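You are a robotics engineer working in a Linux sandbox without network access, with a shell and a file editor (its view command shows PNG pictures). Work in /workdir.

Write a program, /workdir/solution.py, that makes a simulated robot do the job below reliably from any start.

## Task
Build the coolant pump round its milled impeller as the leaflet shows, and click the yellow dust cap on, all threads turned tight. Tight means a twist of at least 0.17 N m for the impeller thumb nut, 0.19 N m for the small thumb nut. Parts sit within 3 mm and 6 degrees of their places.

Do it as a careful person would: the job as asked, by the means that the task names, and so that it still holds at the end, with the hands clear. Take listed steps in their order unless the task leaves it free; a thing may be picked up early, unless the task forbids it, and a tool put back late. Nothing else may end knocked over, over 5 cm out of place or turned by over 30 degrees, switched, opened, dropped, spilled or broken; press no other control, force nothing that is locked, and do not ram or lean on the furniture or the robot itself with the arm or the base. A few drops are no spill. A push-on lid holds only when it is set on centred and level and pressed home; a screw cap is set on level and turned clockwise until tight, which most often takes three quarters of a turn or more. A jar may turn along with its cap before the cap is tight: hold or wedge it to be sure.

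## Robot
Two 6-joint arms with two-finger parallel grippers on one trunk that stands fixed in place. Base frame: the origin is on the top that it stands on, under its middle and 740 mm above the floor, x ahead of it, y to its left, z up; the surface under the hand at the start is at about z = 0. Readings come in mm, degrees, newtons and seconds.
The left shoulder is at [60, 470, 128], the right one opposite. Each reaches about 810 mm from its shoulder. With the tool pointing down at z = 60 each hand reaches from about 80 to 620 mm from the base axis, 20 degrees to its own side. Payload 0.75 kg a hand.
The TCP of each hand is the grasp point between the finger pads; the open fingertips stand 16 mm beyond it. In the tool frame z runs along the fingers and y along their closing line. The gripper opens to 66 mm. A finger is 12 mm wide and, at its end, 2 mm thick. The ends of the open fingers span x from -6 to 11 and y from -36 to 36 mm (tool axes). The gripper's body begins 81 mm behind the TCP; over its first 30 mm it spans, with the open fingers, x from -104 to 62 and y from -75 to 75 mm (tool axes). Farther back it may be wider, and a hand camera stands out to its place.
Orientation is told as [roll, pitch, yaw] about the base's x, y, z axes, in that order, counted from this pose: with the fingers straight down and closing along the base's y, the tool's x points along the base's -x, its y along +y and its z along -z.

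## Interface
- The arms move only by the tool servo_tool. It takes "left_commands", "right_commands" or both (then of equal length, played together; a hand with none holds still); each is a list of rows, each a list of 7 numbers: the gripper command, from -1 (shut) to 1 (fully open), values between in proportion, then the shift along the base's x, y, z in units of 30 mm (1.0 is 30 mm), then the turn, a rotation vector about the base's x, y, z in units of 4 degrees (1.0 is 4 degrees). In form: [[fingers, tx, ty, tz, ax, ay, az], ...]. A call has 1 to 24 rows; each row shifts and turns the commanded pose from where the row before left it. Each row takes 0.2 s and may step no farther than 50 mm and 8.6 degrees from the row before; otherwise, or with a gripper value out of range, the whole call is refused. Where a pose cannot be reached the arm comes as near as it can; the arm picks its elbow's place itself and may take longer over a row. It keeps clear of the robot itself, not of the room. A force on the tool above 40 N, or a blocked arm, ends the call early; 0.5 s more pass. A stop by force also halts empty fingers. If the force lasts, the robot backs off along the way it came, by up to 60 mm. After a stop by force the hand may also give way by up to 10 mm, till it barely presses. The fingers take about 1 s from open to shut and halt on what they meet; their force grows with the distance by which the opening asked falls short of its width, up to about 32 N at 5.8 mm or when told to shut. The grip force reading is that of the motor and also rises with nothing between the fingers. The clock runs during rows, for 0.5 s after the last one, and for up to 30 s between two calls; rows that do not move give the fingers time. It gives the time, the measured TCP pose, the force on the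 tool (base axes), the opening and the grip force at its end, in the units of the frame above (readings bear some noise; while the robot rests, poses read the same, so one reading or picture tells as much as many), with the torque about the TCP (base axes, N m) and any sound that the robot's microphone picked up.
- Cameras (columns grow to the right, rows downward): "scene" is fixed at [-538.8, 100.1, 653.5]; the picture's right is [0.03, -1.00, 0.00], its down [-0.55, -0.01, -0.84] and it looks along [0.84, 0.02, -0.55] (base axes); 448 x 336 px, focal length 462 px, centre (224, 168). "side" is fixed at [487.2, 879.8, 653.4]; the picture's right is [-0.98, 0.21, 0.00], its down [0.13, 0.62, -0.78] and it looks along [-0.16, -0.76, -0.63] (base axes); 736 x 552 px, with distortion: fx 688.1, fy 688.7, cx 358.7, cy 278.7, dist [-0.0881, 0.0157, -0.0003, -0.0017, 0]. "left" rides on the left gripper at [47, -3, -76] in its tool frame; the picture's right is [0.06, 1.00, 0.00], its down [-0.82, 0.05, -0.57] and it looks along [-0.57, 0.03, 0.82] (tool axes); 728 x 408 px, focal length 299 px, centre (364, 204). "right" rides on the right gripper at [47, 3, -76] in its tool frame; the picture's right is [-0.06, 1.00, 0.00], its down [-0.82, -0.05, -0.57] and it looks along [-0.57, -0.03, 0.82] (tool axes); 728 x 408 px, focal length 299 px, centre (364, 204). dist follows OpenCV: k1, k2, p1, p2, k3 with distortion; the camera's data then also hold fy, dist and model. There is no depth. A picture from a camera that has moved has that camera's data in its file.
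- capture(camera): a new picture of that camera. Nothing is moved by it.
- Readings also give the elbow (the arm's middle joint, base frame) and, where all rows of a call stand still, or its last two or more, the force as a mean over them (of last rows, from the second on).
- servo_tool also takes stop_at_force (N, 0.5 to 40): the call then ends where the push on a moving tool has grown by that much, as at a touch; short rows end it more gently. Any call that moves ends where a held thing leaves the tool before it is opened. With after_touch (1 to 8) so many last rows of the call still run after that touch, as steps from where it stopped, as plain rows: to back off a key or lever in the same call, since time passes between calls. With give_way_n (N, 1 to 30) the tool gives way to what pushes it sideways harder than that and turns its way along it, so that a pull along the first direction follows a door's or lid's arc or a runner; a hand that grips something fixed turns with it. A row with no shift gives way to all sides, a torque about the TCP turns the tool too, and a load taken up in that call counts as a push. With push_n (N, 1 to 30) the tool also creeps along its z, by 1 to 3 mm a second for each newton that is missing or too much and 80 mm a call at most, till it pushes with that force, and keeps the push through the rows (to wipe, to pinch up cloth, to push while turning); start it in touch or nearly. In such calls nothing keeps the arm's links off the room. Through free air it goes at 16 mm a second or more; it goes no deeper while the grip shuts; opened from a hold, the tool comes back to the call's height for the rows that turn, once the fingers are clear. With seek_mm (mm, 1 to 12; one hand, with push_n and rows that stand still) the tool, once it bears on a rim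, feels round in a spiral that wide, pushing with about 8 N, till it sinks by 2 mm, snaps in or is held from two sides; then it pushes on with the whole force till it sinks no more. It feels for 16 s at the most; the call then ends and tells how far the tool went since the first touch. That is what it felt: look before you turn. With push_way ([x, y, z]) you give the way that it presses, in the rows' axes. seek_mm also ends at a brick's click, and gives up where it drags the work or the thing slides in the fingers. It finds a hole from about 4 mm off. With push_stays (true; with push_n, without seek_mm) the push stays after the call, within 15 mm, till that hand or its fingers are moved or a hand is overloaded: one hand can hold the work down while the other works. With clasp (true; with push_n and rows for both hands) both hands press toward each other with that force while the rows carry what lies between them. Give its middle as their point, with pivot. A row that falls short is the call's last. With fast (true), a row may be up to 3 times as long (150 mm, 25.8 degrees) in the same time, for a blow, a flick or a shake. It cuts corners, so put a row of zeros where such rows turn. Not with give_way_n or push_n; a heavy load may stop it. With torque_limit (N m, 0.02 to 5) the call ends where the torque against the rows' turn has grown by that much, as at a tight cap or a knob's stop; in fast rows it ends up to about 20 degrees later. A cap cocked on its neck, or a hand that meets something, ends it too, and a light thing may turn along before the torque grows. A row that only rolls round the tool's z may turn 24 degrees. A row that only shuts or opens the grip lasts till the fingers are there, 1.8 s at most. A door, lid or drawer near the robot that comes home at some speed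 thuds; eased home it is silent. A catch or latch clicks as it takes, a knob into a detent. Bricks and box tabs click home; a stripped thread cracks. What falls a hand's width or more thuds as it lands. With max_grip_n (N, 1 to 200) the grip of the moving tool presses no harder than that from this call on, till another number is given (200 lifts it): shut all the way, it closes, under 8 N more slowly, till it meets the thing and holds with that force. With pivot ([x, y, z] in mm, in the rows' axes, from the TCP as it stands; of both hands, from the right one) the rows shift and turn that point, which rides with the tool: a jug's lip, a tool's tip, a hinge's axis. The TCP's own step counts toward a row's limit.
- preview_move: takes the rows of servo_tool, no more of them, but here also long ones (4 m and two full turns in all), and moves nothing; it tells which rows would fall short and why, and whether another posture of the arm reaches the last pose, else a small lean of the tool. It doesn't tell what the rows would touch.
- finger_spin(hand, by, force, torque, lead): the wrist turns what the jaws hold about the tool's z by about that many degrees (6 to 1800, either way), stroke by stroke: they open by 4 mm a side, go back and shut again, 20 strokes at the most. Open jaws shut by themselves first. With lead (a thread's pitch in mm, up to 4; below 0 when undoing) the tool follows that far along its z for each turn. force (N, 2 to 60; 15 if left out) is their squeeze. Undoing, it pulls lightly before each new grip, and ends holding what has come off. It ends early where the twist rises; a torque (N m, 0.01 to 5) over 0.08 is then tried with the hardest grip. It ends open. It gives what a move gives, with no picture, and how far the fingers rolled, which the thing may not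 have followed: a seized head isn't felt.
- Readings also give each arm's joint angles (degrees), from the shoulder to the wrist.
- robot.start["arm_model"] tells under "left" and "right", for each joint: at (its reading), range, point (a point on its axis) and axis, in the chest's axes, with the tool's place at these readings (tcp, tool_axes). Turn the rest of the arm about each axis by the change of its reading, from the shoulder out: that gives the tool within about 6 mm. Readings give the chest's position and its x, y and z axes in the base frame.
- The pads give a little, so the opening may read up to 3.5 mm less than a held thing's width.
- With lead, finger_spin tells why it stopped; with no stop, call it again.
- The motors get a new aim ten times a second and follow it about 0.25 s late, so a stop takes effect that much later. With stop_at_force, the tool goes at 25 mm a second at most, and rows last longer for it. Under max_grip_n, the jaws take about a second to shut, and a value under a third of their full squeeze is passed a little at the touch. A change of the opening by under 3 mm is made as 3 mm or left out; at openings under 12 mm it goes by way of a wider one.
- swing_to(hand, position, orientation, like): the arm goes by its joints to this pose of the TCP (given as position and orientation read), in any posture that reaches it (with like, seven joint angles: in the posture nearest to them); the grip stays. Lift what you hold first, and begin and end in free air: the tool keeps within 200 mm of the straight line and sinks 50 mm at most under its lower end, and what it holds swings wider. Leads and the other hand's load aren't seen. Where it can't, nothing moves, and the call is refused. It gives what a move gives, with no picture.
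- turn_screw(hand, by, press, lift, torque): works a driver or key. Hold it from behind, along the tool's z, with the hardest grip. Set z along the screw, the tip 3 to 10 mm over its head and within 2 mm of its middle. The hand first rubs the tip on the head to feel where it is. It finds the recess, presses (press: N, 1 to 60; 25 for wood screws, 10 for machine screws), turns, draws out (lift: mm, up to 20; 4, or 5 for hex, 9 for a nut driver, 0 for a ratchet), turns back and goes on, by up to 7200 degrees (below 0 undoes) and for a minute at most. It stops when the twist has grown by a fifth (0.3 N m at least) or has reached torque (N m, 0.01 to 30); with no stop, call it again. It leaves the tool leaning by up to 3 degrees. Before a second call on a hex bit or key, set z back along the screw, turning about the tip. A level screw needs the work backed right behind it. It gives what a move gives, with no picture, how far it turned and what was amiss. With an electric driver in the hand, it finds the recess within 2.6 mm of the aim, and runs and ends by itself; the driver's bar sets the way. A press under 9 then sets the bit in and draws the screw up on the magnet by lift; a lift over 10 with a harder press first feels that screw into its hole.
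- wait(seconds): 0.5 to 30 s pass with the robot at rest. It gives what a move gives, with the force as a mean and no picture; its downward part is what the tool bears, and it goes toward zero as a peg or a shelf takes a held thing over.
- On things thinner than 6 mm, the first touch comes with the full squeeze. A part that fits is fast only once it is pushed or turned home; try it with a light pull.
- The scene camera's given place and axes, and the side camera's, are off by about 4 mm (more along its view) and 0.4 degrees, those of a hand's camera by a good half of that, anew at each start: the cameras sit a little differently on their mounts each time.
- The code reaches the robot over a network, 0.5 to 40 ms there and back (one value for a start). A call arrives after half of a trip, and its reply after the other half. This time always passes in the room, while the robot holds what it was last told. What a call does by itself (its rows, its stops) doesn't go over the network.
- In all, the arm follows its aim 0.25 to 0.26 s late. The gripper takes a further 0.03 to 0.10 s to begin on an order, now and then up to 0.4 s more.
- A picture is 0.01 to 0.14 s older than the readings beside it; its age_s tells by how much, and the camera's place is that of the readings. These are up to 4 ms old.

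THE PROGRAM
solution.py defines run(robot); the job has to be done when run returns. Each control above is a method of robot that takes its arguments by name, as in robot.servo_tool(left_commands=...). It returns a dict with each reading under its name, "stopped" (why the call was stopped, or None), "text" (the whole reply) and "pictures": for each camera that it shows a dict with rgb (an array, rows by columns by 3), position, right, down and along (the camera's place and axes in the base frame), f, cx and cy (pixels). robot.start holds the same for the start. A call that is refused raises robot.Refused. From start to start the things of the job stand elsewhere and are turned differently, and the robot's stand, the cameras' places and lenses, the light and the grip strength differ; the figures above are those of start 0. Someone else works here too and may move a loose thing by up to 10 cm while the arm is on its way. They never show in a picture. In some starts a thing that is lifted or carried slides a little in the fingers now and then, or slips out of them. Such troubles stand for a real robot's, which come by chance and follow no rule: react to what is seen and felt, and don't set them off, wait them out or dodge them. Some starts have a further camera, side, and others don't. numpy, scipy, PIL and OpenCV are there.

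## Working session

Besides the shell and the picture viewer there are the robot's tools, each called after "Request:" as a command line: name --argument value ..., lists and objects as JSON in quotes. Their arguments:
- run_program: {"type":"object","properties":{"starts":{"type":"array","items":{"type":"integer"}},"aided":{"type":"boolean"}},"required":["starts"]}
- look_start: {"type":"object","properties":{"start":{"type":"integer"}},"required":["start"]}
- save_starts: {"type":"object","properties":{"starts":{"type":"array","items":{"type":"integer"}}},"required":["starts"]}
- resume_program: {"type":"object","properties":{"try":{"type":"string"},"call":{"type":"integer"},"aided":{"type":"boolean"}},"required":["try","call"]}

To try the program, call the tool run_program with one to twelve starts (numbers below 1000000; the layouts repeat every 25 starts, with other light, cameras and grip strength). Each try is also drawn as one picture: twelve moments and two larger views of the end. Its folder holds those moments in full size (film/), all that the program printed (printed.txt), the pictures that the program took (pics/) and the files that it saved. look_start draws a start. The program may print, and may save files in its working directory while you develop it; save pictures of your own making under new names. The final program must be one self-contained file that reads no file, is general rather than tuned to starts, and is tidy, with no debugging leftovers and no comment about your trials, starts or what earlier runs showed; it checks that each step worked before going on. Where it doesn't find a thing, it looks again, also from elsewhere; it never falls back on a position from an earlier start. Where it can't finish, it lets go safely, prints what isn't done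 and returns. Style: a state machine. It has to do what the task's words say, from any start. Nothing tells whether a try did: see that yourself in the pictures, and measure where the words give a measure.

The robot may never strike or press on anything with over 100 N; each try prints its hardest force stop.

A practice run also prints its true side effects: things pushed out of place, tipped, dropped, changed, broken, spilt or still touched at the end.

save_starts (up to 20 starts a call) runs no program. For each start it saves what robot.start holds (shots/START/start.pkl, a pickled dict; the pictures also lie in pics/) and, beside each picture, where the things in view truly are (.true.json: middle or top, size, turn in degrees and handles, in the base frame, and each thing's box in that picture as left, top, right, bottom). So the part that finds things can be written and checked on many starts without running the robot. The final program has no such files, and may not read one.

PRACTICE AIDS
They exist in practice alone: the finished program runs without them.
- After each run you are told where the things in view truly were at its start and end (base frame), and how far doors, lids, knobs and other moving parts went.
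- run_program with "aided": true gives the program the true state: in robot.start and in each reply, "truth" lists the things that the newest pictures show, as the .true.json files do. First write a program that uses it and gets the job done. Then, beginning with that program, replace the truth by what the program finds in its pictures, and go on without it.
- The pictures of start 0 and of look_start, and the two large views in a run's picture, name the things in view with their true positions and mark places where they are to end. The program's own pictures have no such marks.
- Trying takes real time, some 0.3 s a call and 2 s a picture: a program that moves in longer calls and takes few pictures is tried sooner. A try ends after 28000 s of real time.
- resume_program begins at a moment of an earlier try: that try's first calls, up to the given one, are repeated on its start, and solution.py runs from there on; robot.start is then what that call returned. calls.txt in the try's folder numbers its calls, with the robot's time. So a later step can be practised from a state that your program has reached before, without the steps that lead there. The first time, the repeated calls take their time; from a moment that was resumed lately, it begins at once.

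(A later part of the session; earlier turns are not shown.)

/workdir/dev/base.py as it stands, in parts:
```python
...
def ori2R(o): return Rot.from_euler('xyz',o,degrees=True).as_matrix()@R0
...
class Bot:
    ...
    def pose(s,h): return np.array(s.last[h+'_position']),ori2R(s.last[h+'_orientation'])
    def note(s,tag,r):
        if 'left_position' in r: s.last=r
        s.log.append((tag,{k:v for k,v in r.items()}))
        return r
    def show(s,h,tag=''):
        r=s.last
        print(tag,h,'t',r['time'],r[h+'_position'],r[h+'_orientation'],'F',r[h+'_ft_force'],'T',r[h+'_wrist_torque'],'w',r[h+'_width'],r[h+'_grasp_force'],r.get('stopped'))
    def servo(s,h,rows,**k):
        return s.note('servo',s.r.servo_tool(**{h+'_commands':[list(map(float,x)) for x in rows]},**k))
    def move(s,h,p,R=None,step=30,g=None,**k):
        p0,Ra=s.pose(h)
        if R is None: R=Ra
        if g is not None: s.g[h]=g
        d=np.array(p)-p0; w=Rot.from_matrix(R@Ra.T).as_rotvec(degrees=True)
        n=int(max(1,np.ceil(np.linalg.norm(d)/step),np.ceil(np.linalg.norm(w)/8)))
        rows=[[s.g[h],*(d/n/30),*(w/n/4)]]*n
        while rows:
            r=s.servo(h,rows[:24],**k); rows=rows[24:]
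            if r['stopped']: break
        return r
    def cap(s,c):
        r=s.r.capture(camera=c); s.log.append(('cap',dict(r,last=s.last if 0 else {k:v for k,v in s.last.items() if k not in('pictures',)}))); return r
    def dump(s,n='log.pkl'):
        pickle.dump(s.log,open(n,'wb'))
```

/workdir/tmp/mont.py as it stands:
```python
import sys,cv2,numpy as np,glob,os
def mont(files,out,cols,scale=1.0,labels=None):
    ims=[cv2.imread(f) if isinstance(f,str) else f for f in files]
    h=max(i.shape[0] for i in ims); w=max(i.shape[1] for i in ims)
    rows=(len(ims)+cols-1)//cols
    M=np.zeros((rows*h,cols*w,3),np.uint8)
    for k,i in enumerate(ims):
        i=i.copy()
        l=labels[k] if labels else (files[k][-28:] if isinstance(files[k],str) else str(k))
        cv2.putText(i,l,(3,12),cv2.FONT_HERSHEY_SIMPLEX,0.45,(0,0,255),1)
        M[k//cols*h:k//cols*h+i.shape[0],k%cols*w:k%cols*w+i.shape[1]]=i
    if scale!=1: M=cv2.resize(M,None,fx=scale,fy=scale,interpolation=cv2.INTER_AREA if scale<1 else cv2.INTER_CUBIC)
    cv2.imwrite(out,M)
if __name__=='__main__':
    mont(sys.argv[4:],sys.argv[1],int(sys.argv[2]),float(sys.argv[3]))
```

View /workdir/runs/003_start0/film.png

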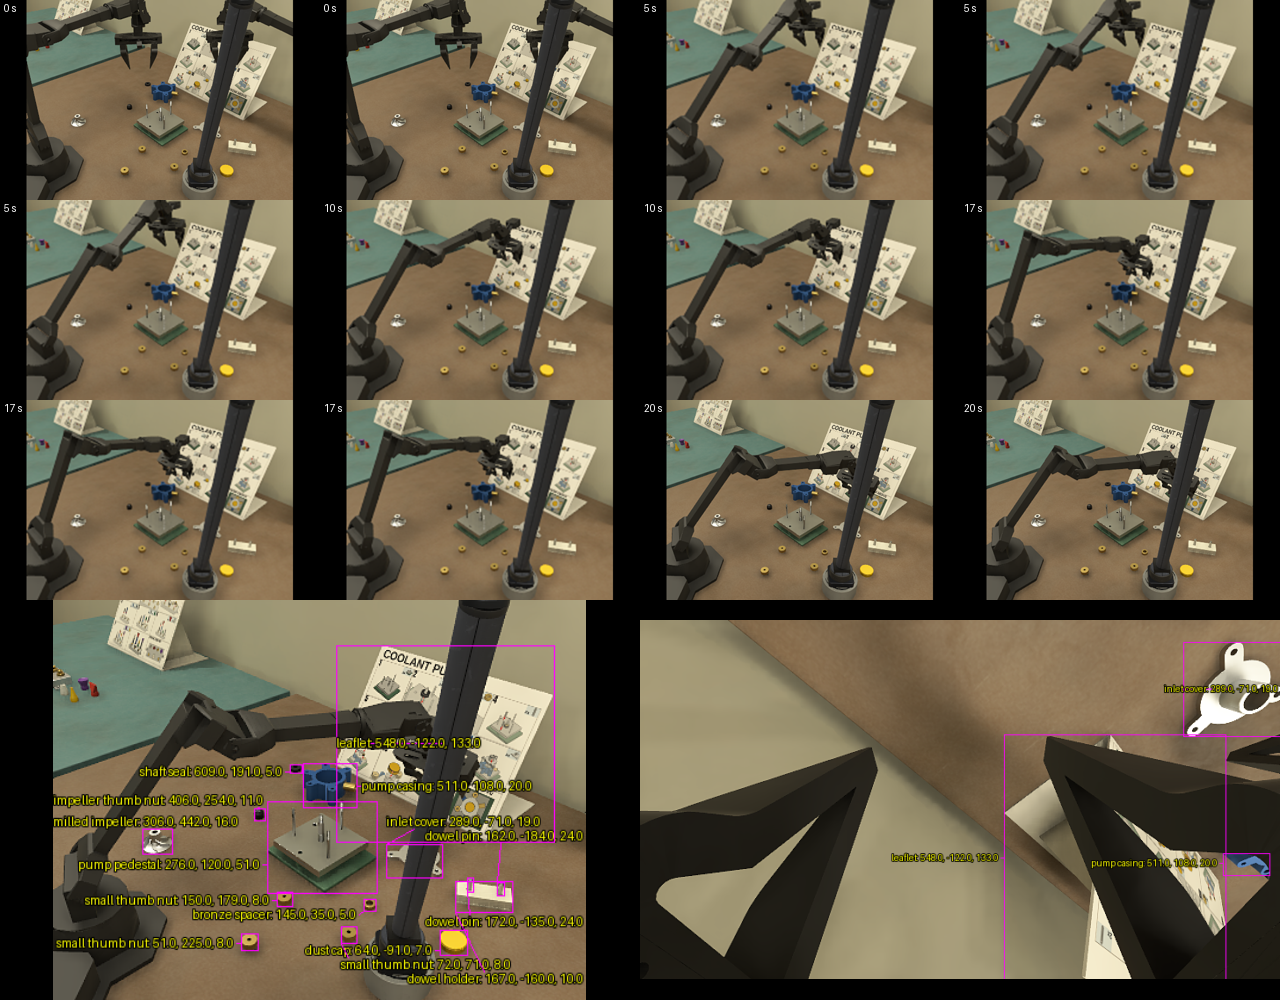

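```bash
cd /workdir; python3 - <<'E'
import cv2,glob,sys
sys.path.insert(0,'tmp')
from mont import mont
fs=sorted(glob.glob('runs/003_start0/pics/0*_left.png'))[1:]
ims=[cv2.rotate(cv2.imread(f),cv2.ROTATE_180) for f in fs]
mont(ims[0:1]+ims[3:],'tmp/a.png',3,0.9)
E
```

```text
(no output)
```

View /workdir/tmp/a.png

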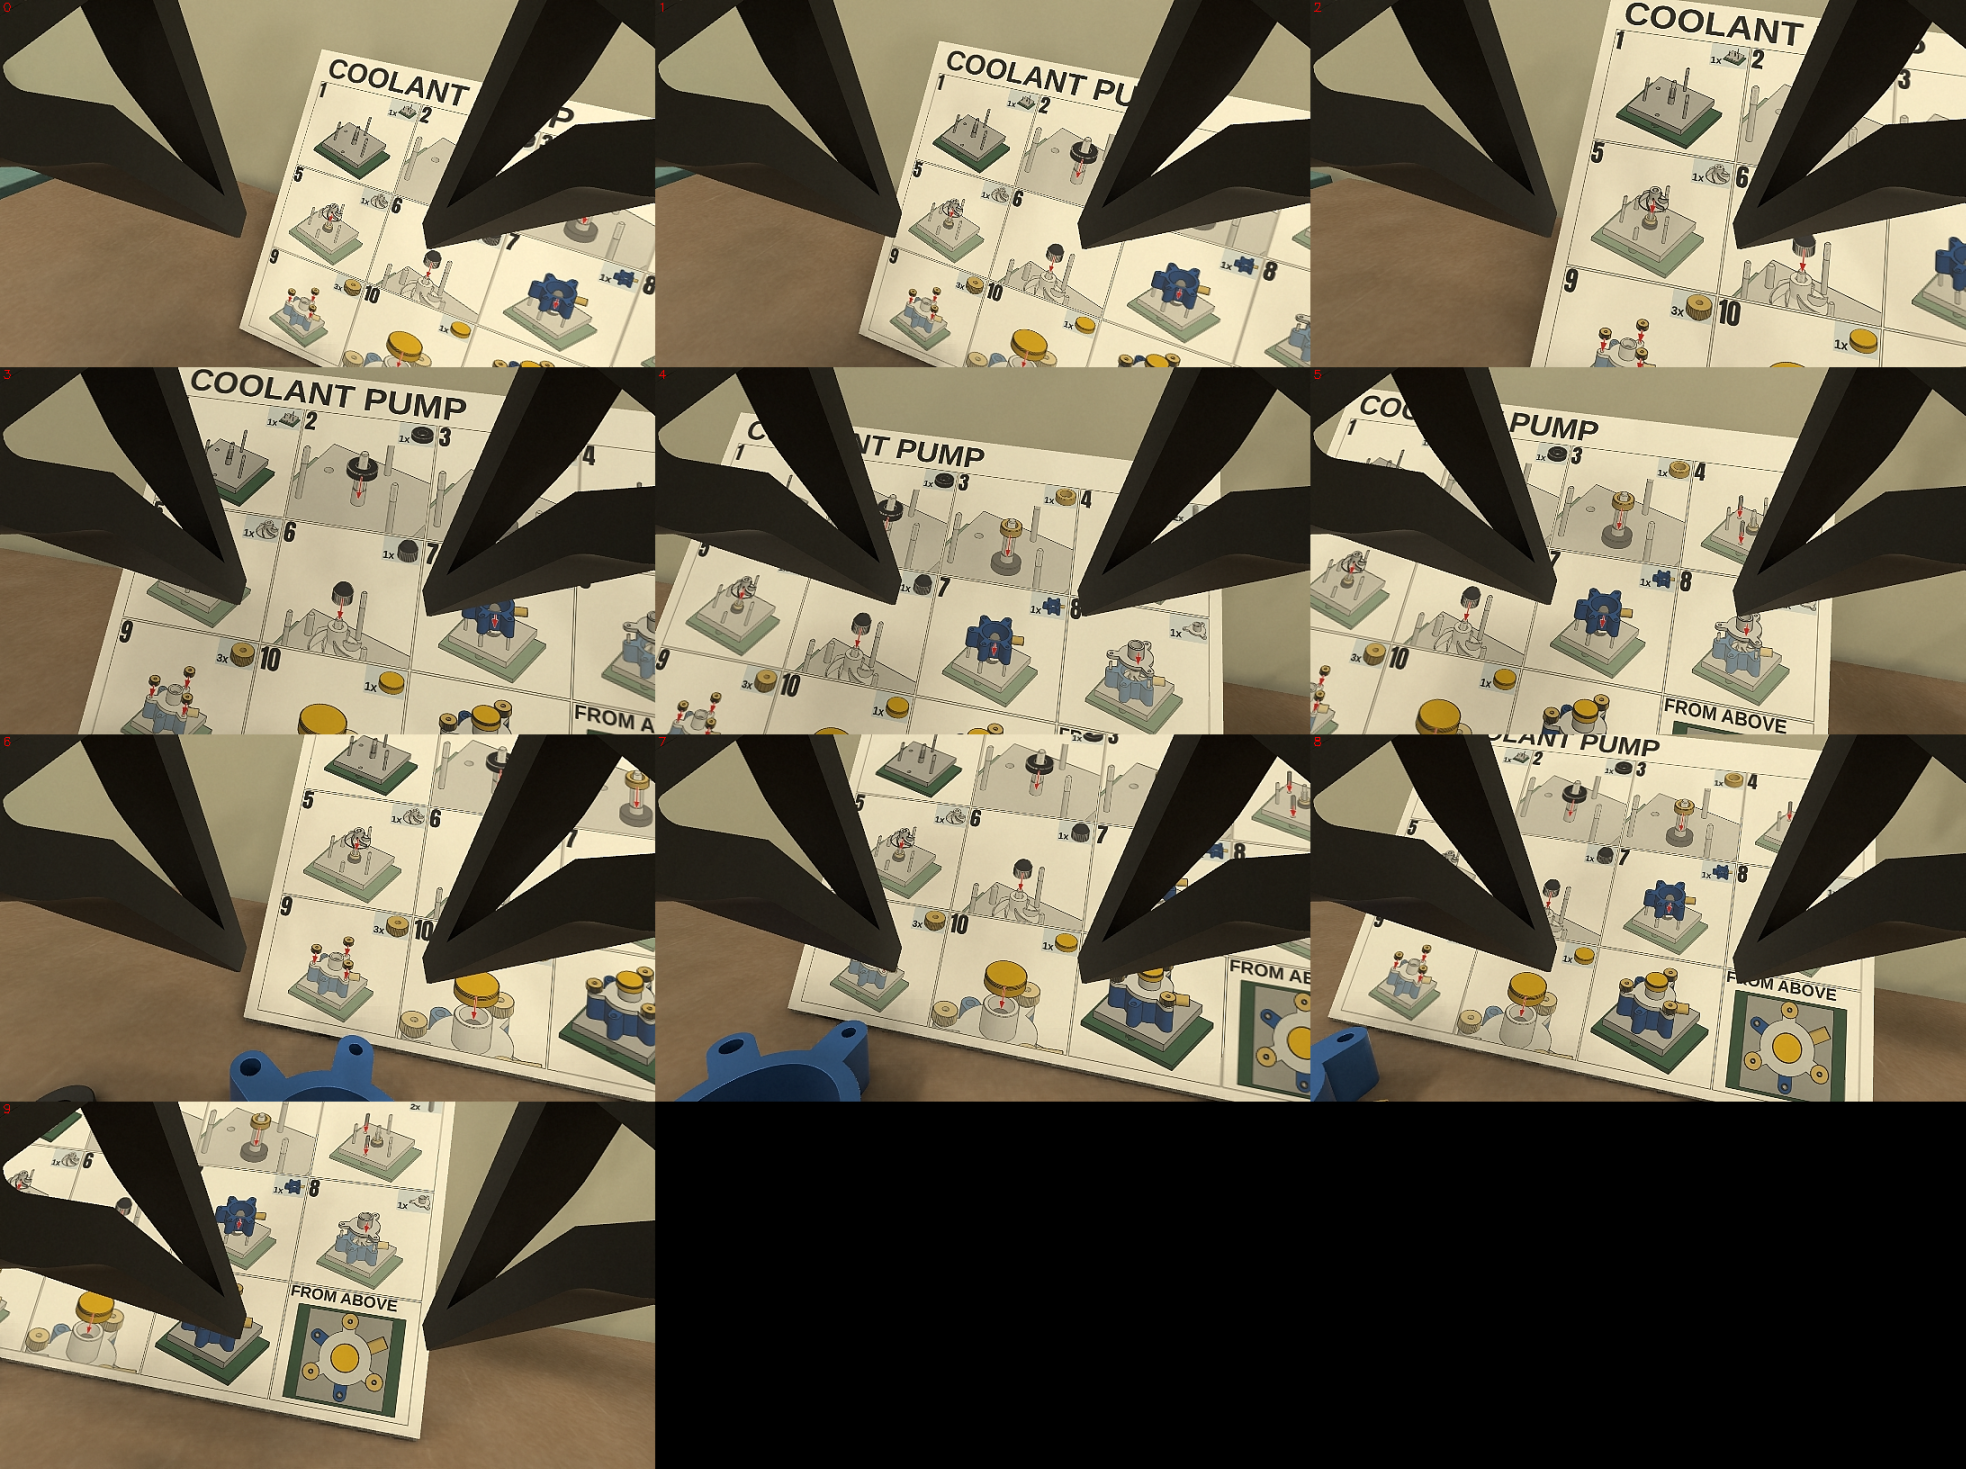

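```bash
cd /workdir; python3 - <<'E'
s=open('dev/base.py').read()
s=s.replace("""        return s.note('servo',s.r.servo_tool(**{h+'_commands':[list(map(float,x)) for x in rows]},**k))
""","""        p,R=s.cmd[h]
        for x in rows:
            p=p+np.array(x[1:4])*30; R=Rot.from_rotvec(np.array(x[4:7])*4,degrees=True).as_matrix()@R
        s.cmd[h]=(p,R)
        r=s.r.servo_tool(**{h+'_commands':[list(map(float,x)) for x in rows]},**k)
        r['cmd']=dict(s.cmd); r['rows']=rows; r['hand']=h
        return s.note('servo',r)
""").replace("p0,Ra=s.pose(h)","p0,Ra=s.cmd[h]").replace("print(tag,h,'t',r['time'],","print(tag,h,'t',r['time'],'err',(s.pose(h)[0]-s.cmd[h][0]).round(1),Rot.from_matrix(s.pose(h)[1]@s.cmd[h][1].T).as_rotvec(degrees=True).round(1),")
open('dev/base.py','w').write(s)
E
cat dev/base.py > solution.py; cat >> solution.py <<'E'
def run(robot):
    b=Bot(robot)
    np.set_printoptions(suppress=True)
    def view(h,c,z,yaw,tilt=0,back=0):
        R=Rot.from_euler('z',yaw,degrees=True).as_matrix()@ori2R([0,-tilt,0])
        p=np.array([c[0],c[1],z])+np.array([np.cos(np.radians(yaw)),np.sin(np.radians(yaw)),0])*back
        r=b.move(h,p,R); b.show(h,str(p.round()))
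        if 'short' in r['text']: print(r['text'])
        b.cap(h)
    def up(h,z=150):
        p=b.cmd[h][0].copy(); p[2]=z; b.move(h,p)
    try:
        b.move('right',[250,-350,280])
        for yaw in (0,-60,-120,-170): view('left',(276,120),150,yaw,0,20)
        for yaw in (-170,-120,-60,0,60): view('left',(276,120),135,yaw,0,0)
        for yaw in (60,0,-60,-120): view('left',(276,120),140,yaw,30,-30)
        up('left',170)
        for c,z in (((511,108),70),((609,191),40),((406,254),50),((306,442),60),((150,179),45),((145,35),40)):
            p=np.array([*c,170]); b.move('left',p,ori2R([0,0,-30]))
            view('left',c,z+5,-30,0,0)
            view('left',c,z+5,-30,-20,30)
            view('left',c,z+5,-60,35,-30)
            up('left',170)
        b.move('left',[250,350,280],ori2R([0,0,0]))
        for c,z in (((289,-71),70),((167,-160),75),((64,-91),50)):
            p=np.array([*c,170]); b.move('right',p,ori2R([0,0,30]))
            view('right',c,z+5,30,0,0)
            view('right',c,z+5,30,-20,30)
            view('right',c,z+5,60,35,-30)
            up('right',170)
    finally:
        b.dump()
E
```

```text
(no output)
```

Request:
run_program --starts '[0]' --aided true

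```text
start 0: the program ran to its end; ended at 108 s after 101 calls; force stops 0; side effects: none; picture: runs/004_start0/film.png
truly, at the start (base frame, mm): shaft seal middle [609.0, 191.0, 5.0], turned 0.0 degrees; bronze spacer middle [145.0, 35.0, 5.0], turned -26.0 degrees; milled impeller middle [306.0, 442.0, 16.0], turned -29.0 degrees; dowel pin middle [172.0, -135.0, 24.0], turned -101.0 degrees; dowel pin middle [162.0, -184.0, 24.0], turned -101.0 degrees; pump casing middle [511.0, 108.0, 20.0], turned -141.0 degrees; inlet cover middle [289.0, -71.0, 19.0], turned -121.0 degrees; impeller thumb nut middle [406.0, 254.0, 11.0], turned -31.0 degrees; dust cap middle [64.0, -91.0, 7.0], turned 64.0 degrees; small thumb nut middle [72.0, 71.0, 8.0], turned 156.0 degrees; small thumb nut middle [150.0, 179.0, 8.0], turned -86.0 degrees; small thumb nut middle [51.0, 225.0, 8.0], turned 68.0 degrees; pump pedestal middle [276.0, 120.0, 51.0], turned -135.0 degrees; leaflet middle [548.0, -122.0, 133.0], turned -135.0 degrees; dowel holder middle [167.0, -160.0, 10.0], turned -101.0 degrees
truly, at the end (base frame, mm): shaft seal middle [609.0, 191.0, 5.0], turned 0.0 degrees; bronze spacer middle [145.0, 35.0, 5.0], turned -26.0 degrees; milled impeller middle [306.0, 442.0, 16.0], turned -29.0 degrees; dowel pin middle [172.0, -135.0, 24.0], turned -101.0 degrees; dowel pin middle [162.0, -184.0, 24.0], turned -101.0 degrees; pump casing middle [511.0, 108.0, 20.0], turned -141.0 degrees; inlet cover middle [289.0, -71.0, 19.0], turned -121.0 degrees; impeller thumb nut middle [406.0, 254.0, 11.0], turned -31.0 degrees; dust cap middle [64.0, -91.0, 7.0], turned 64.0 degrees; small thumb nut middle [72.0, 71.0, 8.0], turned 156.0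 degrees; small thumb nut middle [150.0, 179.0, 8.0], turned -86.0 degrees; small thumb nut middle [51.0, 225.0, 8.0], turned 68.0 degrees; dowel holder middle [167.0, -160.0, 10.0], turned -101.0 degrees; pump pedestal middle [276.0, 120.0, 51.0], turned -135.0 degrees
2  16.4   8. ] [-10.5 -15.6  -4.9] [107.8, 195.4, 58.0] [-0.5, -18.8, -34.9] F [1.2, -1.2, 5.8] T [0.18, -0.03, 0.14] w 66.1 0.0 None
[176. 164.  50.] left t 68.2 err [-43.5  19.5   2.4] [-11.7 -15.1  -5. ] [132.5, 183.5, 52.4] [-1.7, 1.0, -35.4] F [-2.8, 10.5, -0.9] T [-0.19, -0.09, 0.04] w 66.1 0.1 None
[135. 205.  50.] left t 70.5 err [-40.3  14.    7.7] [-15.4 -10.6  -4.3] [94.7, 219.0, 57.7] [3.7, -53.5, -67.0] F [2.1, -1.3, 6.6] T [0.14, 0.24, -0.09] w 66.1 0.1 None
[145.  35.  45.] left t 75.2 err [-41.3  13.2   5.8] [-10.4 -15.6  -5.6] [103.7, 48.2, 50.8] [-0.3, -18.7, -35.6] F [-0.5, -2.0, 6.2] T [0.28, 0.01, 0.07] w 66.1 0.1 None
[171.  20.  45.] left t 76.4 err [-41.   18.7   0.8] [-11.4 -15.2  -4.6] [130.0, 38.7, 45.8] [-1.5, 1.1, -34.9] F [-2.9, 13.4, 0.1] T [-0.24, -0.09, -0.02] w 66.1 0.1 None
[130.  61.  45.] left t 78.5 err [-39.1  15.6  -2.9] [-13.5 -10.6  -4.4] [90.9, 76.6, 42.1] [4.9, -51.8, -67.8] F [-1.2, -8.7, -3.5] T [0.14, 0.19, -0.06] w 66.1 0.0 None
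[289. -71.  75.] right t 87.2 err [-0.  -0.3 10.7] [ 0.8  0.1 -0.2] [289.0, -71.3, 85.7] [0.8, -0.3, 29.8] F [0.9, 2.4, 5.4] T [-0.26, 0.08, 0.0] w 66.1 0.0 None
[315. -56.  75.] right t 88.4 err [-4.8 -3.1  3. ] [ 0.6 -0.  -0.5] [310.2, -59.1, 78.0] [0.5, 19.7, 29.7] F [-12.5, -17.1, -1.9] T [0.1, -0.15, 0.01] w 66.1 0.1 None
[274. -97.  75.] right t 90.8 err [-2.7 -2.7 -4.9] [-0.9  1.8  0.5] [271.3, -99.7, 70.1] [1.3, -33.3, 59.8] F [7.8, 12.2, -3.6] T [-0.3, 0.21, -0.01] w 66.1 0.0 None
[ 167. -160.   80.] right t 95.1 err [-0.3 -0.9  9.5] [ 1.  -0.1 -0.2] [166.7, -160.9, 89.5] [0.8, -0.6, 29.8] F [1.6, 1.5, 5.0] T [-0.26, 0.0, 0.05] w 66.1 0.1 None
[ 193. -145.   80.] right t 96.3 err [-2.7 -4.9  4.1] [ 0.7 -0.2 -0.3] [190.3, -149.9, 84.1] [0.5, 19.5, 29.9] F [-6.2, -10.9, -0.8] T [0.17, -0.16, -0.01] w 66.1 0.2 None
[ 152. -186.   80.] right t 98.5 err [ 0.2 -1.5  3. ] [-0.6  1.1 -0.2] [152.2, -187.5, 83.0] [0.8, -33.9, 59.3] F [3.0, 11.0, -1.0] T [-0.2, 0.04, -0.13] w 66.1 0.1 None
[ 64. -91.  55.] right t 102.7 err [ 0.1  0.2 10. ] [ 1.1 -0.3  0. ] [64.1, -90.8, 65.0] [0.8, -0.8, 30.0] F [0.2, 2.1, 4.4] T [-0.26, -0.06, 0.07] w 66.1 0.0 None
[ 90. -76.  55.] right t 103.9 err [-3.  -4.1  5. ] [ 0.5 -0.5 -0.2] [87.0, -80.1, 60.0] [0.2, 19.3, 29.9] F [-2.8, -13.5, -1.1] T [0.22, -0.15, -0.03] w 66.1 0.0 None
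[  49. -117.   55.] right t 106.1 err [ 1.2 -1.9 -0.6] [-0.9  0.3 -0.5] [50.2, -118.9, 54.4] [-0.2, -34.1, 59.6] F [-3.4, 12.1, -3.5] T [-0.15, -0.21, -0.18] w 66.1 0.0 None
```

```bash
cd /workdir; cut -c1-400 runs/004_start0/printed.txt | head -120; python3 - <<'E'
import cv2,glob,sys
sys.path.insert(0,'tmp')
from mont import mont
fs=sorted(glob.glob('runs/004_start0/pics/0*_left.png'))[1:]
mont(fs[:13],'tmp/a.png',3,0.9)
E
```

```text
[296. 120. 150.] left t 3.9 err [0.3 1.7 7.4] [-0.8 -0.5 -0.3] [296.3, 121.7, 157.4] [-0.8, -0.5, -0.3] F [2.9, -0.8, 5.1] T [0.21, 0.24, -0.01] w 66.1 0.1 None
[286. 103. 150.] left t 6.1 err [-1.2  3.7  1. ] [-0.2  0.8  0.5] [284.8, 106.4, 151.0] [-0.8, 0.2, -59.5] F [-6.2, 12.3, -4.7] T [-0.2, -0.18, 0.04] w 66.1 0.1 None
[266. 103. 150.] left t 8.3 err [ 1.7 -0.6 -4.2] [0.9 1.7 0.7] [267.7, 102.1, 145.8] [-1.9, 0.0, -119.3] F [5.2, -8.4, 2.0] T [-0.17, -0.04, 0.03] w 66.1 0.1 None
[256. 117. 150.] left t 10.3 err [ 0.5  0.4 -9.1] [2.6 1.8 0.4] [256.8, 116.9, 140.9] [-2.9, -1.3, -169.6] F [8.3, -13.9, 1.4] T [0.19, 0.14, -0.02] w 66.1 0.0 None
[276. 120. 135.] left t 11.1 err [-2.2  0.4  5.2] [1.  1.  0.1] [273.8, 120.4, 140.2] [-1.2, -0.8, -169.9] F [0.9, -3.3, 5.2] T [0.21, 0.22, 0.05] w 66.1 0.1 None
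[276. 120. 135.] left t 13.1 err [-1.4  0.6  2.3] [ 0.6  1.3 -0.7] [274.6, 120.6, 137.3] [-1.4, -0.1, -120.7] F [1.7, -4.5, 4.6] T [0.23, 0.2, 0.01] w 66.1 0.0 None
[276. 120. 135.] left t 15.3 err [-0.5  1.5 -2.6] [ 0.3  1.1 -0.4] [275.5, 121.5, 132.4] [-0.8, 0.8, -60.4] F [6.4, -8.2, 3.6] T [0.24, 0.26, -0.01] w 66.1 0.0 None
[276. 120. 135.] left t 17.5 err [-0.4  0.8 -5.3] [ 0.3  0.5 -0.2] [275.6, 120.8, 129.7] [0.3, 0.5, -0.2] F [6.1, -10.3, 2.5] T [0.23, 0.23, 0.01] w 66.1 0.0 None
[276. 120. 135.] left t 19.7 err [-1.4  2.1 -5.1] [ 1.2 -0.3 -0.3] [274.6, 122.1, 129.9] [0.4, -1.2, 59.7] F [3.2, -4.1, -0.7] T [0.05, 0.1, 0.04] w 66.1 0.0 None
[261.  94. 140.] left t 21.2 err [-1.6  2.9  1.1] [ 0.3 -0.4 -0.3] [259.4, 96.9, 141.1] [-0.2, -30.5, 59.8] F [-4.2, 16.4, -2.5] T [-0.29, 0.07, -0.15] w 66.1 0.2 None
[246. 120. 140.] left t 23.4 err [-1.7  0.4 -6.7] [ 1.4 -0.1  0.1] [244.3, 120.4, 133.3] [1.6, -30.1, -0.7] F [2.9, -13.2, 0.0] T [0.2, 0.12, 0.18] w 66.1 0.0 None
[261. 146. 140.] left t 25.6 err [-1.6 -0.8 -4.8] [ 0.7  0.9 -0.4] [259.4, 145.2, 135.2] [-0.5, -28.9, -60.2] F [5.8, -11.0, -0.1] T [0.29, 0.17, -0.03] w 66.1 0.0 None
[291. 146. 140.] left t 27.9 err [-4.1  1.8  1. ] [ 0.4  1.4 -0.3] [286.9, 147.8, 141.0] [-1.6, -30.3, -119.5] F [-10.6, 6.9, -2.3] T [-0.07, -0.24, 0.12] w 66.1 0.1 None
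[511. 108.  75.] left t 33.0 err [-22.    3.9 -17.9] [-1.9  1.7 -6.5] [489.0, 111.9, 57.1] [-2.5, 0.4, -36.5] F [20.0, -16.6, 3.5] T [0.23, 0.17, 0.04] w 65.7 0.1 None
[537.  93.  75.] left t 34.1 err [-38.3  14.6  -5. ] [-10.3 -10.3  -5.9] [498.7, 107.6, 70.0] [-3.0, 5.7, -36.6] F [-12.0, 9.6, -0.5] T [-0.08, -0.28, -0.01] w 66.1 0.0 None
time: 34.1
left_position: [498.7, 107.6, 70.0]
left_orientation: [-3.0, 5.7, -36.6]
left_ft_force: [-12.0, 9.6, -0.5]
left_wrist_torque: [-0.08, -0.28, -0.01]
left_width: 66.1
left_grasp_force: 0.0
left_joint angles: [38.5, 62.4, 0.0, 17.1, 3.3, 106.1, 2.7]
left_elbow: [290.1, 286.9, 214.0]
left hand out of reach, approached as far as the arm can: row 2 (row 2: the arm is stretched; short by 10.0 mm and 6.0 degrees)
right_position: [249.3, -350.8, 285.6]
right_orientation: [-0.1, 0.4, 0.0]
right_ft_force: [3.4, 1.1, -0.4]
right_wrist_torque: [-0.01, -0.06, -0.02]
right_width: 66.1
right_grasp_force: 0.1
right_joint angles: [32.1, -24.3, 0.0, 102.8, 0.1, 101.8, 32.1]
right_elbow: [1.8, -507.1, 426.0]
left joints allow a turn about the tool's z of: [170.0, -170.0]
chest position: [0.2, -0.1, 128.1]
chest axes: [[1.0, 0.0, 0.0], [0.0, 1.0, 0.0], [0.0, 0.0, 1.0]]
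[496. 134.  75.] left t 36.5 err [-37.9  12.2 -15.3] [-10.6  -7.4  -7.1] [458.1, 146.2, 59.7] [2.8, -47.7, -69.0] F [11.6, -6.8, -6.4] T [-0.08, 0.09, -0.24] w 66.1 0.0 None
[609. 191.  45.] left t 41.1 err [-36.8  14.    2.6] [ -9.  -11.7  -6.7] [572.2, 205.0, 47.6] [-1.1, -14.7, -36.6] F [2.6, -1.3, 4.8] T [0.18, 0.18, -0.02] w 66.1 0.0 None
[635. 176.  45.] left t 42.4 err [-46.8  20.6  -5.1] [-13.6 -15.6  -5.6] [588.2, 196.6, 39.9] [-2.9, -0.5, -36.2] F [-13.9, 7.3, 0.4] T [-0.19, -0.19, -0.05] w 66.1 0.0 None
time: 42.4
left_position: [588.2, 196.6, 39.9]
left_orientation: [-2.9, -0.5, -36.2]
left_ft_force: [-13.9, 7.3, 0.4]
left_wrist_torque: [-0.19, -0.19, -0.05]
left_width: 66.1
left_grasp_force: 0.0
left_joint angles: [26.4, 65.1, 0.0, 17.3, 2.9, 97.5, -9.5]
left_elbow: [326.1, 338.1, 200.0]
left hand out of reach, approached as far as the arm can: row 3 (row 3: the arm is stretched; short by 10.0 mm and 6.0 degrees)
right_position: [249.1, -350.9, 285.9]
right_orientation: [-0.1, 0.3, 0.0]
right_ft_force: [2.8, 1.6, 0.7]
right_wrist_torque: [0.02, -0.05, 0.0]
right_width: 66.1
right_grasp_force: 0.1
right_joint angles: [32.1, -24.3, 0.0, 102.8, 0.2, 101.8, 32.0]
right_elbow: [1.0, -507.0, 426.0]
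left joints allow a turn about the tool's z of: [160.0, -180.0]
chest position: [0.2, -0.1, 128.1]
chest axes: [[1.0, 0.0, 0.0], [0.0, 1.0, 0.0], [0.0, 0.0, 1.0]]
[594. 217.  45.] left t 44.7 err [-47.3  17.9 -16. ] [-16.3 -10.6  -6.3] [546.7, 234.9, 29.0] [3.6, -54.3, -68.9] F [12.2, -4.0, -5.7] T [0.24, -0.09, 0.14] w 66.1 0.0 None
[406. 254.  55.] left t 49.8 err [-41.7  19.1   8.2] [-11.9 -17.8  -6.7] [364.3, 273.1, 63.2] [-0.2, -21.4, -36.7] F [1.2, -0.2, 6.2] T [0.18, 0.2, 0.0] w 66.1 0.1 None
[432. 239.  55.] left t 51.0 err [-46.9  19.4   1.8] [-13.8 -16.3  -5.9] [385.1, 258.4, 56.8] [-2.6, -1.2, -36.4] F [-10.3, 5.6, -0.2] T [-0.16, -0.06, 0.04] w 66.1 0.1 None
[391. 280.  55.] left t 53.2 err [-42.5  17.4   6.2] [-16.5 -13.   -6.8] [348.5, 297.4, 61.2] [7.4, -55.4, -72.2] F [0.8, -1.2, 5.8] T [0.24, 0.03, 0.05] w 66.1 0.0 None
[306. 442.  65.] left t 58.0 err [-43.8  17.6   8.8] [-11.9 -17.9  -6.8] [262.2, 459.6, 73.8] [-0.1, -21.5, -36.9] F [-0.5, -0.4, 6.4] T [-0.03, 0.15, -0.11] w 66.1 0.0 None
[332. 427.  65.] left t 59.2 err [-46.7  16.8   3.9] [-14.1 -16.7  -5.4] [285.3, 443.8, 68.9] [-2.8, -1.7, -35.9] F [-8.8, 1.1, -2.2] T [-0.08, -0.28, 0.06] w 66.1 0.1 None
[291. 468.  65.] left t 61.4 err [-43.2  12.9   4.4] [-15.  -10.5  -5. ] [247.8, 480.9, 69.4] [3.9, -53.1, -67.8] F [-4.3, -8.0, 1.4] T [0.3, 0.1, 0.04] w 66.1 0.0 None
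time: 61.4
left_position: [247.8, 480.9, 69.4]
left_orientation: [3.9, -53.1, -67.8]
left_ft_force: [-4.3, -8.0, 1.4]
left_wrist_torque: [0.3, 0.1, 0.04]
left_width: 66.1
left_grasp_force: 0.0
left_joint angles: [-53.1, -8.0, 0.0, 152.5, 48.6, 73.5, -150.0]
left_elbow: [70.1, 484.1, 433.0]
left hand out of reach, approached as far as the arm can: row 8 (row 8: the arm would meet the robot's body; short by 3.0 mm and 3.0 degrees)
right_position: [248.8, -351.2, 286.2]
right_orientation: [0.0, 0.2, 0.0]
right_ft_force: [1.3, 0.5, 0.5]
right_wrist_torque: [-0.02, -0.03, 0.0]
right_width: 66.1
right_grasp_force: 0.1
right_joint angles: [32.0, -24.5, 0.0, 102.9, 0.2, 101.9, 32.0]
right_elbow: [1.0, -507.0, 426.0]
left joints allow a turn about the tool's z of: [10.0, 0.0]
chest position: [0.2, -0.1, 128.1]
chest axes: [[1.0, 0.0, 0.0], [0.0, 1.0, 0.0], [0.0, 0.0, 1.0]]
[150. 179.  50.] left t 67.0 err [-42.2  16.4   8. ] [-10.5 -15.6  -4.9] [107.8, 195.4, 58.0] [-0.5, -18.8, -34.9] F [1.2, -1.2, 5.8] T [0.18, -0.03, 0.14] w 66.1 0.0 None
[176. 164.  50.] left t 68.2 err [-43.5  19.5   2.4] [-11.7 -15.1  -5. ] [132.5, 183.5, 52.4] [-1.7, 1.0, -35.4] F [-2.8, 10.5, -0.9] T [-0.19, -0.09, 0.04] w 66.1 0.1 None
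[135. 205.  50.] left t 70.5 err [-40.3  14.    7.7] [-15.4 -10.6  -4.3] [94.7, 219.0, 57.7] [3.7, -53.5, -67.0] F [2.1, -1.3, 6.6] T [0.14, 0.24, -0.09] w 66.1 0.1 None
[145.  35.  45.] left t 75.2 err [-41.3  13.2   5.8] [-10.4 -15.6  -5.6] [103.7, 48.2, 50.8] [-0.3, -18.7, -35.6] F [-0.5, -2.0, 6.2] T [0.28, 0.01, 0.07] w 66.1 0.1 None
[171.  20.  45.] left t 76.4 err [-41.   18.7   0.8] [-11.4 -15.2  -4.6] [130.0, 38.7, 45.8] [-1.5, 1.1, -34.9] F [-2.9, 13.4, 0.1] T [-0.24, -0.09, -0.02] w 66.1 0.1 None
[130.  61.  45.] left t 78.5 err [-39.1  15.6  -2.9] [-13.5 -10.6  -4.4] [90.9, 76.6, 42.1] [4.9, -51.8, -67.8] F [-1.2, -8.7, -3.5] T [0.14, 0.19, -0.06] w 66.1 0.0 None
[289. -71.  75.] right t 87.2 err [-0.  -0.3 10.7] [ 0.8  0.1 -0.2] [289.0, -71.3, 85.7] [0.8, -0.3, 29.8] F [0.9, 2.4, 5.4] T [-0.26, 0.08, 0.0] w 66.1 0.0 None
[315. -56.  75.] right t 88.4 err [-4.8 -3.1  3. ] [ 0.6 -0.  -0.5] [310.2, -59.1, 78.0] [0.5, 19.7, 29.7] F [-12.5, -17.1, -1.9] T [0.1, -0.15, 0.01] w 66.1 0.1 None
[274. -97.  75.] right t 90.8 err [-2.7 -2.7 -4.9] [-0.9  1.8  0.5] [271.3, -99.7, 70.1] [1.3, -33.3, 59.8] F [7.8, 12.2, -3.6] T [-0.3, 0.21, -0.01] w 66.1 0.0 None
[ 167. -160.   80.] right t 95.1 err [-0.3 -0.9  9.5] [ 1.  -0.1 -0.2] [166.7, -160.9, 89.5] [0.8, -0.6, 29.8] F [1.6, 1.5, 5.0] T [-0.26, 0.0, 0.05] w 66.1 0.1 None
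[ 193. -145.   80.] right t 96.3 err [-2.7 -4.9  4.1] [ 0.7 -0.2 -0.3] [190.3, -149.9, 84.1] [0.5, 19.5, 29.9] F [-6.2, -10.9, -0.8] T [0.17, -0.16, -0.01] w 66.1 0.2 None
[ 152. -186.   80.] right t 98.5 err [ 0.2 -1.5  3. ] [-0.6  1.1 -0.2] [152.2, -187.5, 83.0] [0.8, -33.9, 59.3] F [3.0, 11.0, -1.0] T [-0.2, 0.04, -0.13] w 66.1 0.1 None
[ 64. -91.  55.] right t 102.7 err [ 0.1  0.2 10. ] [ 1.1 -0.3  0. ] [64.1, -90.8, 65.0] [0.8, -0.8, 30.0] F [0.2, 2.1, 4.4] T [-0.26, -0.06, 0.07] w 66.1 0.0 None
[ 90. -76.  55.] right t 103.9 err [-3.  -4.1  5. ] [ 0.5 -0.5 -0.2] [87.0, -80.1, 60.0] [0.2, 19.3, 29.9] F [-2.8, -13.5, -1.1] T [0.22, -0.15, -0.03] w 66.1 0.0 None
[  49. -117.   55.] right t 106.1 err [ 1.2 -1.9 -0.6] [-0.9  0.3 -0.5] [50.2, -118.9, 54.4] [-0.2, -34.1, 59.6] F [-3.4, 12.1, -3.5] T [-0.15, -0.21, -0.18] w 66.1 0.0 None
```

View /workdir/tmp/a.png

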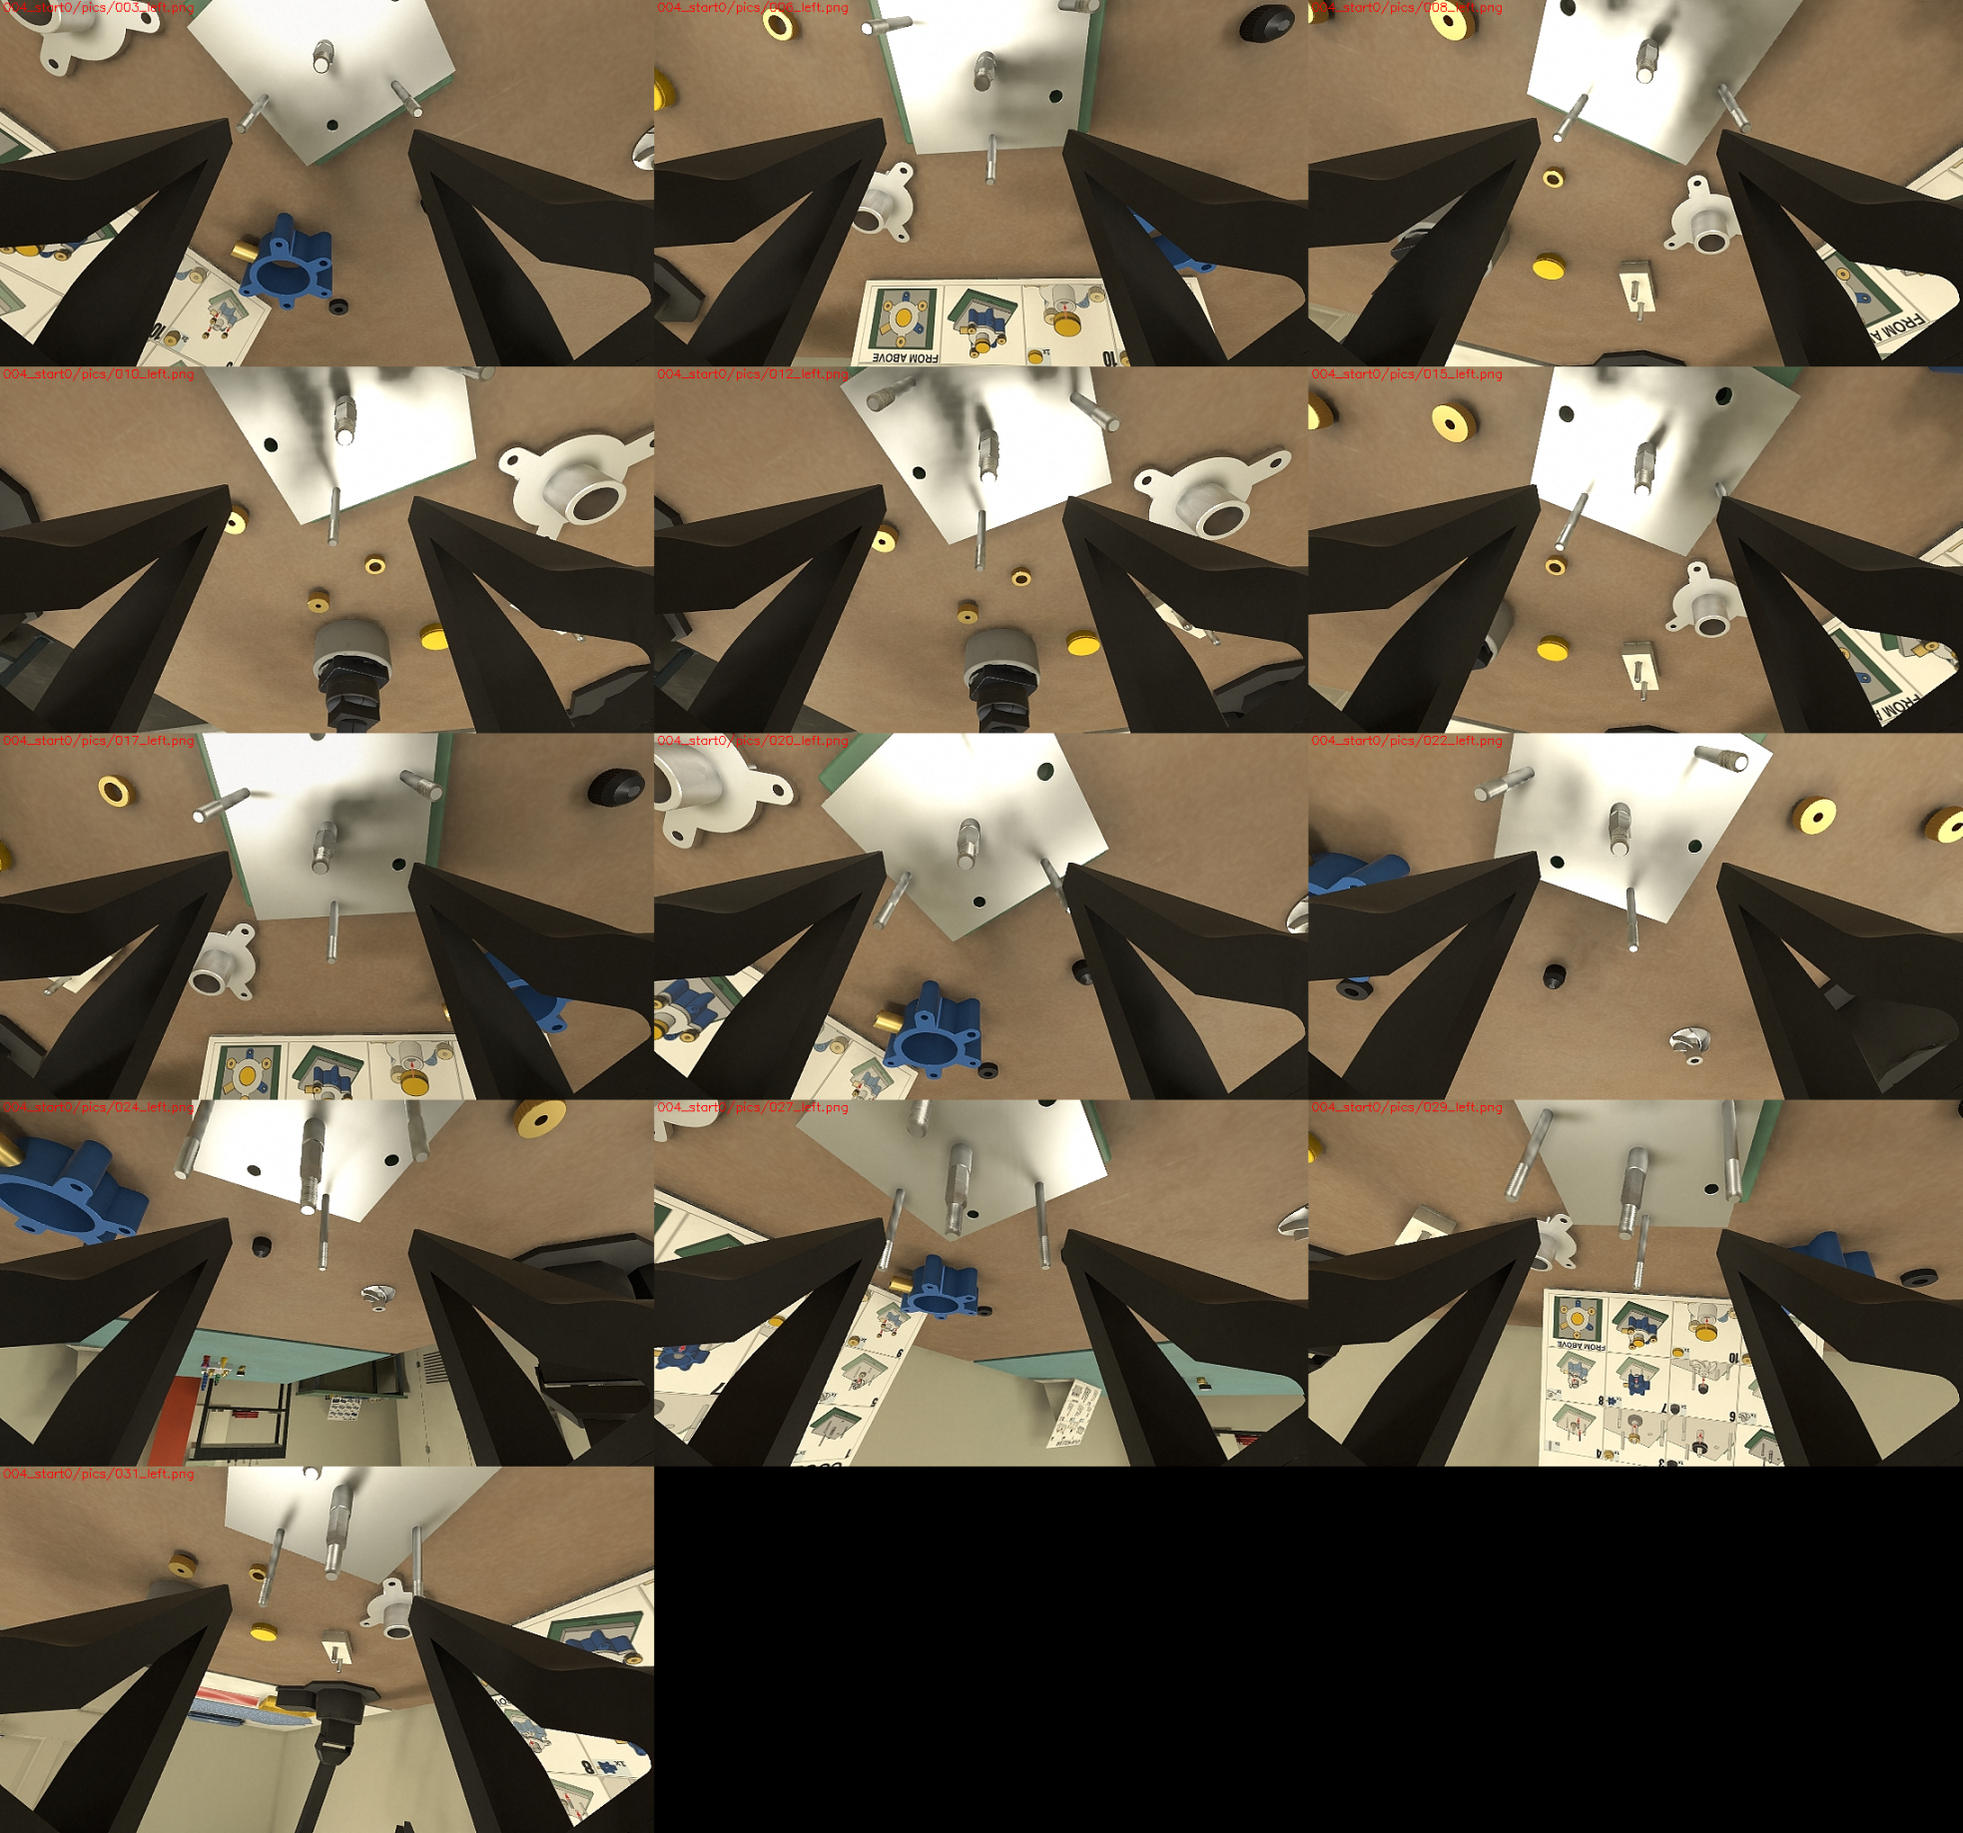

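```bash
cd /workdir; python3 - <<'E'
import cv2,glob,sys
sys.path.insert(0,'tmp')
from mont import mont
fs=sorted(glob.glob('runs/004_start0/pics/*_left.png'))[14:]
mont(fs,'tmp/a.png',3,0.9)
fs=sorted(glob.glob('runs/004_start0/pics/*_right.png'))[1:]
mont(fs,'tmp/b.png',3,0.9)
E
```

```text
(no output)
```

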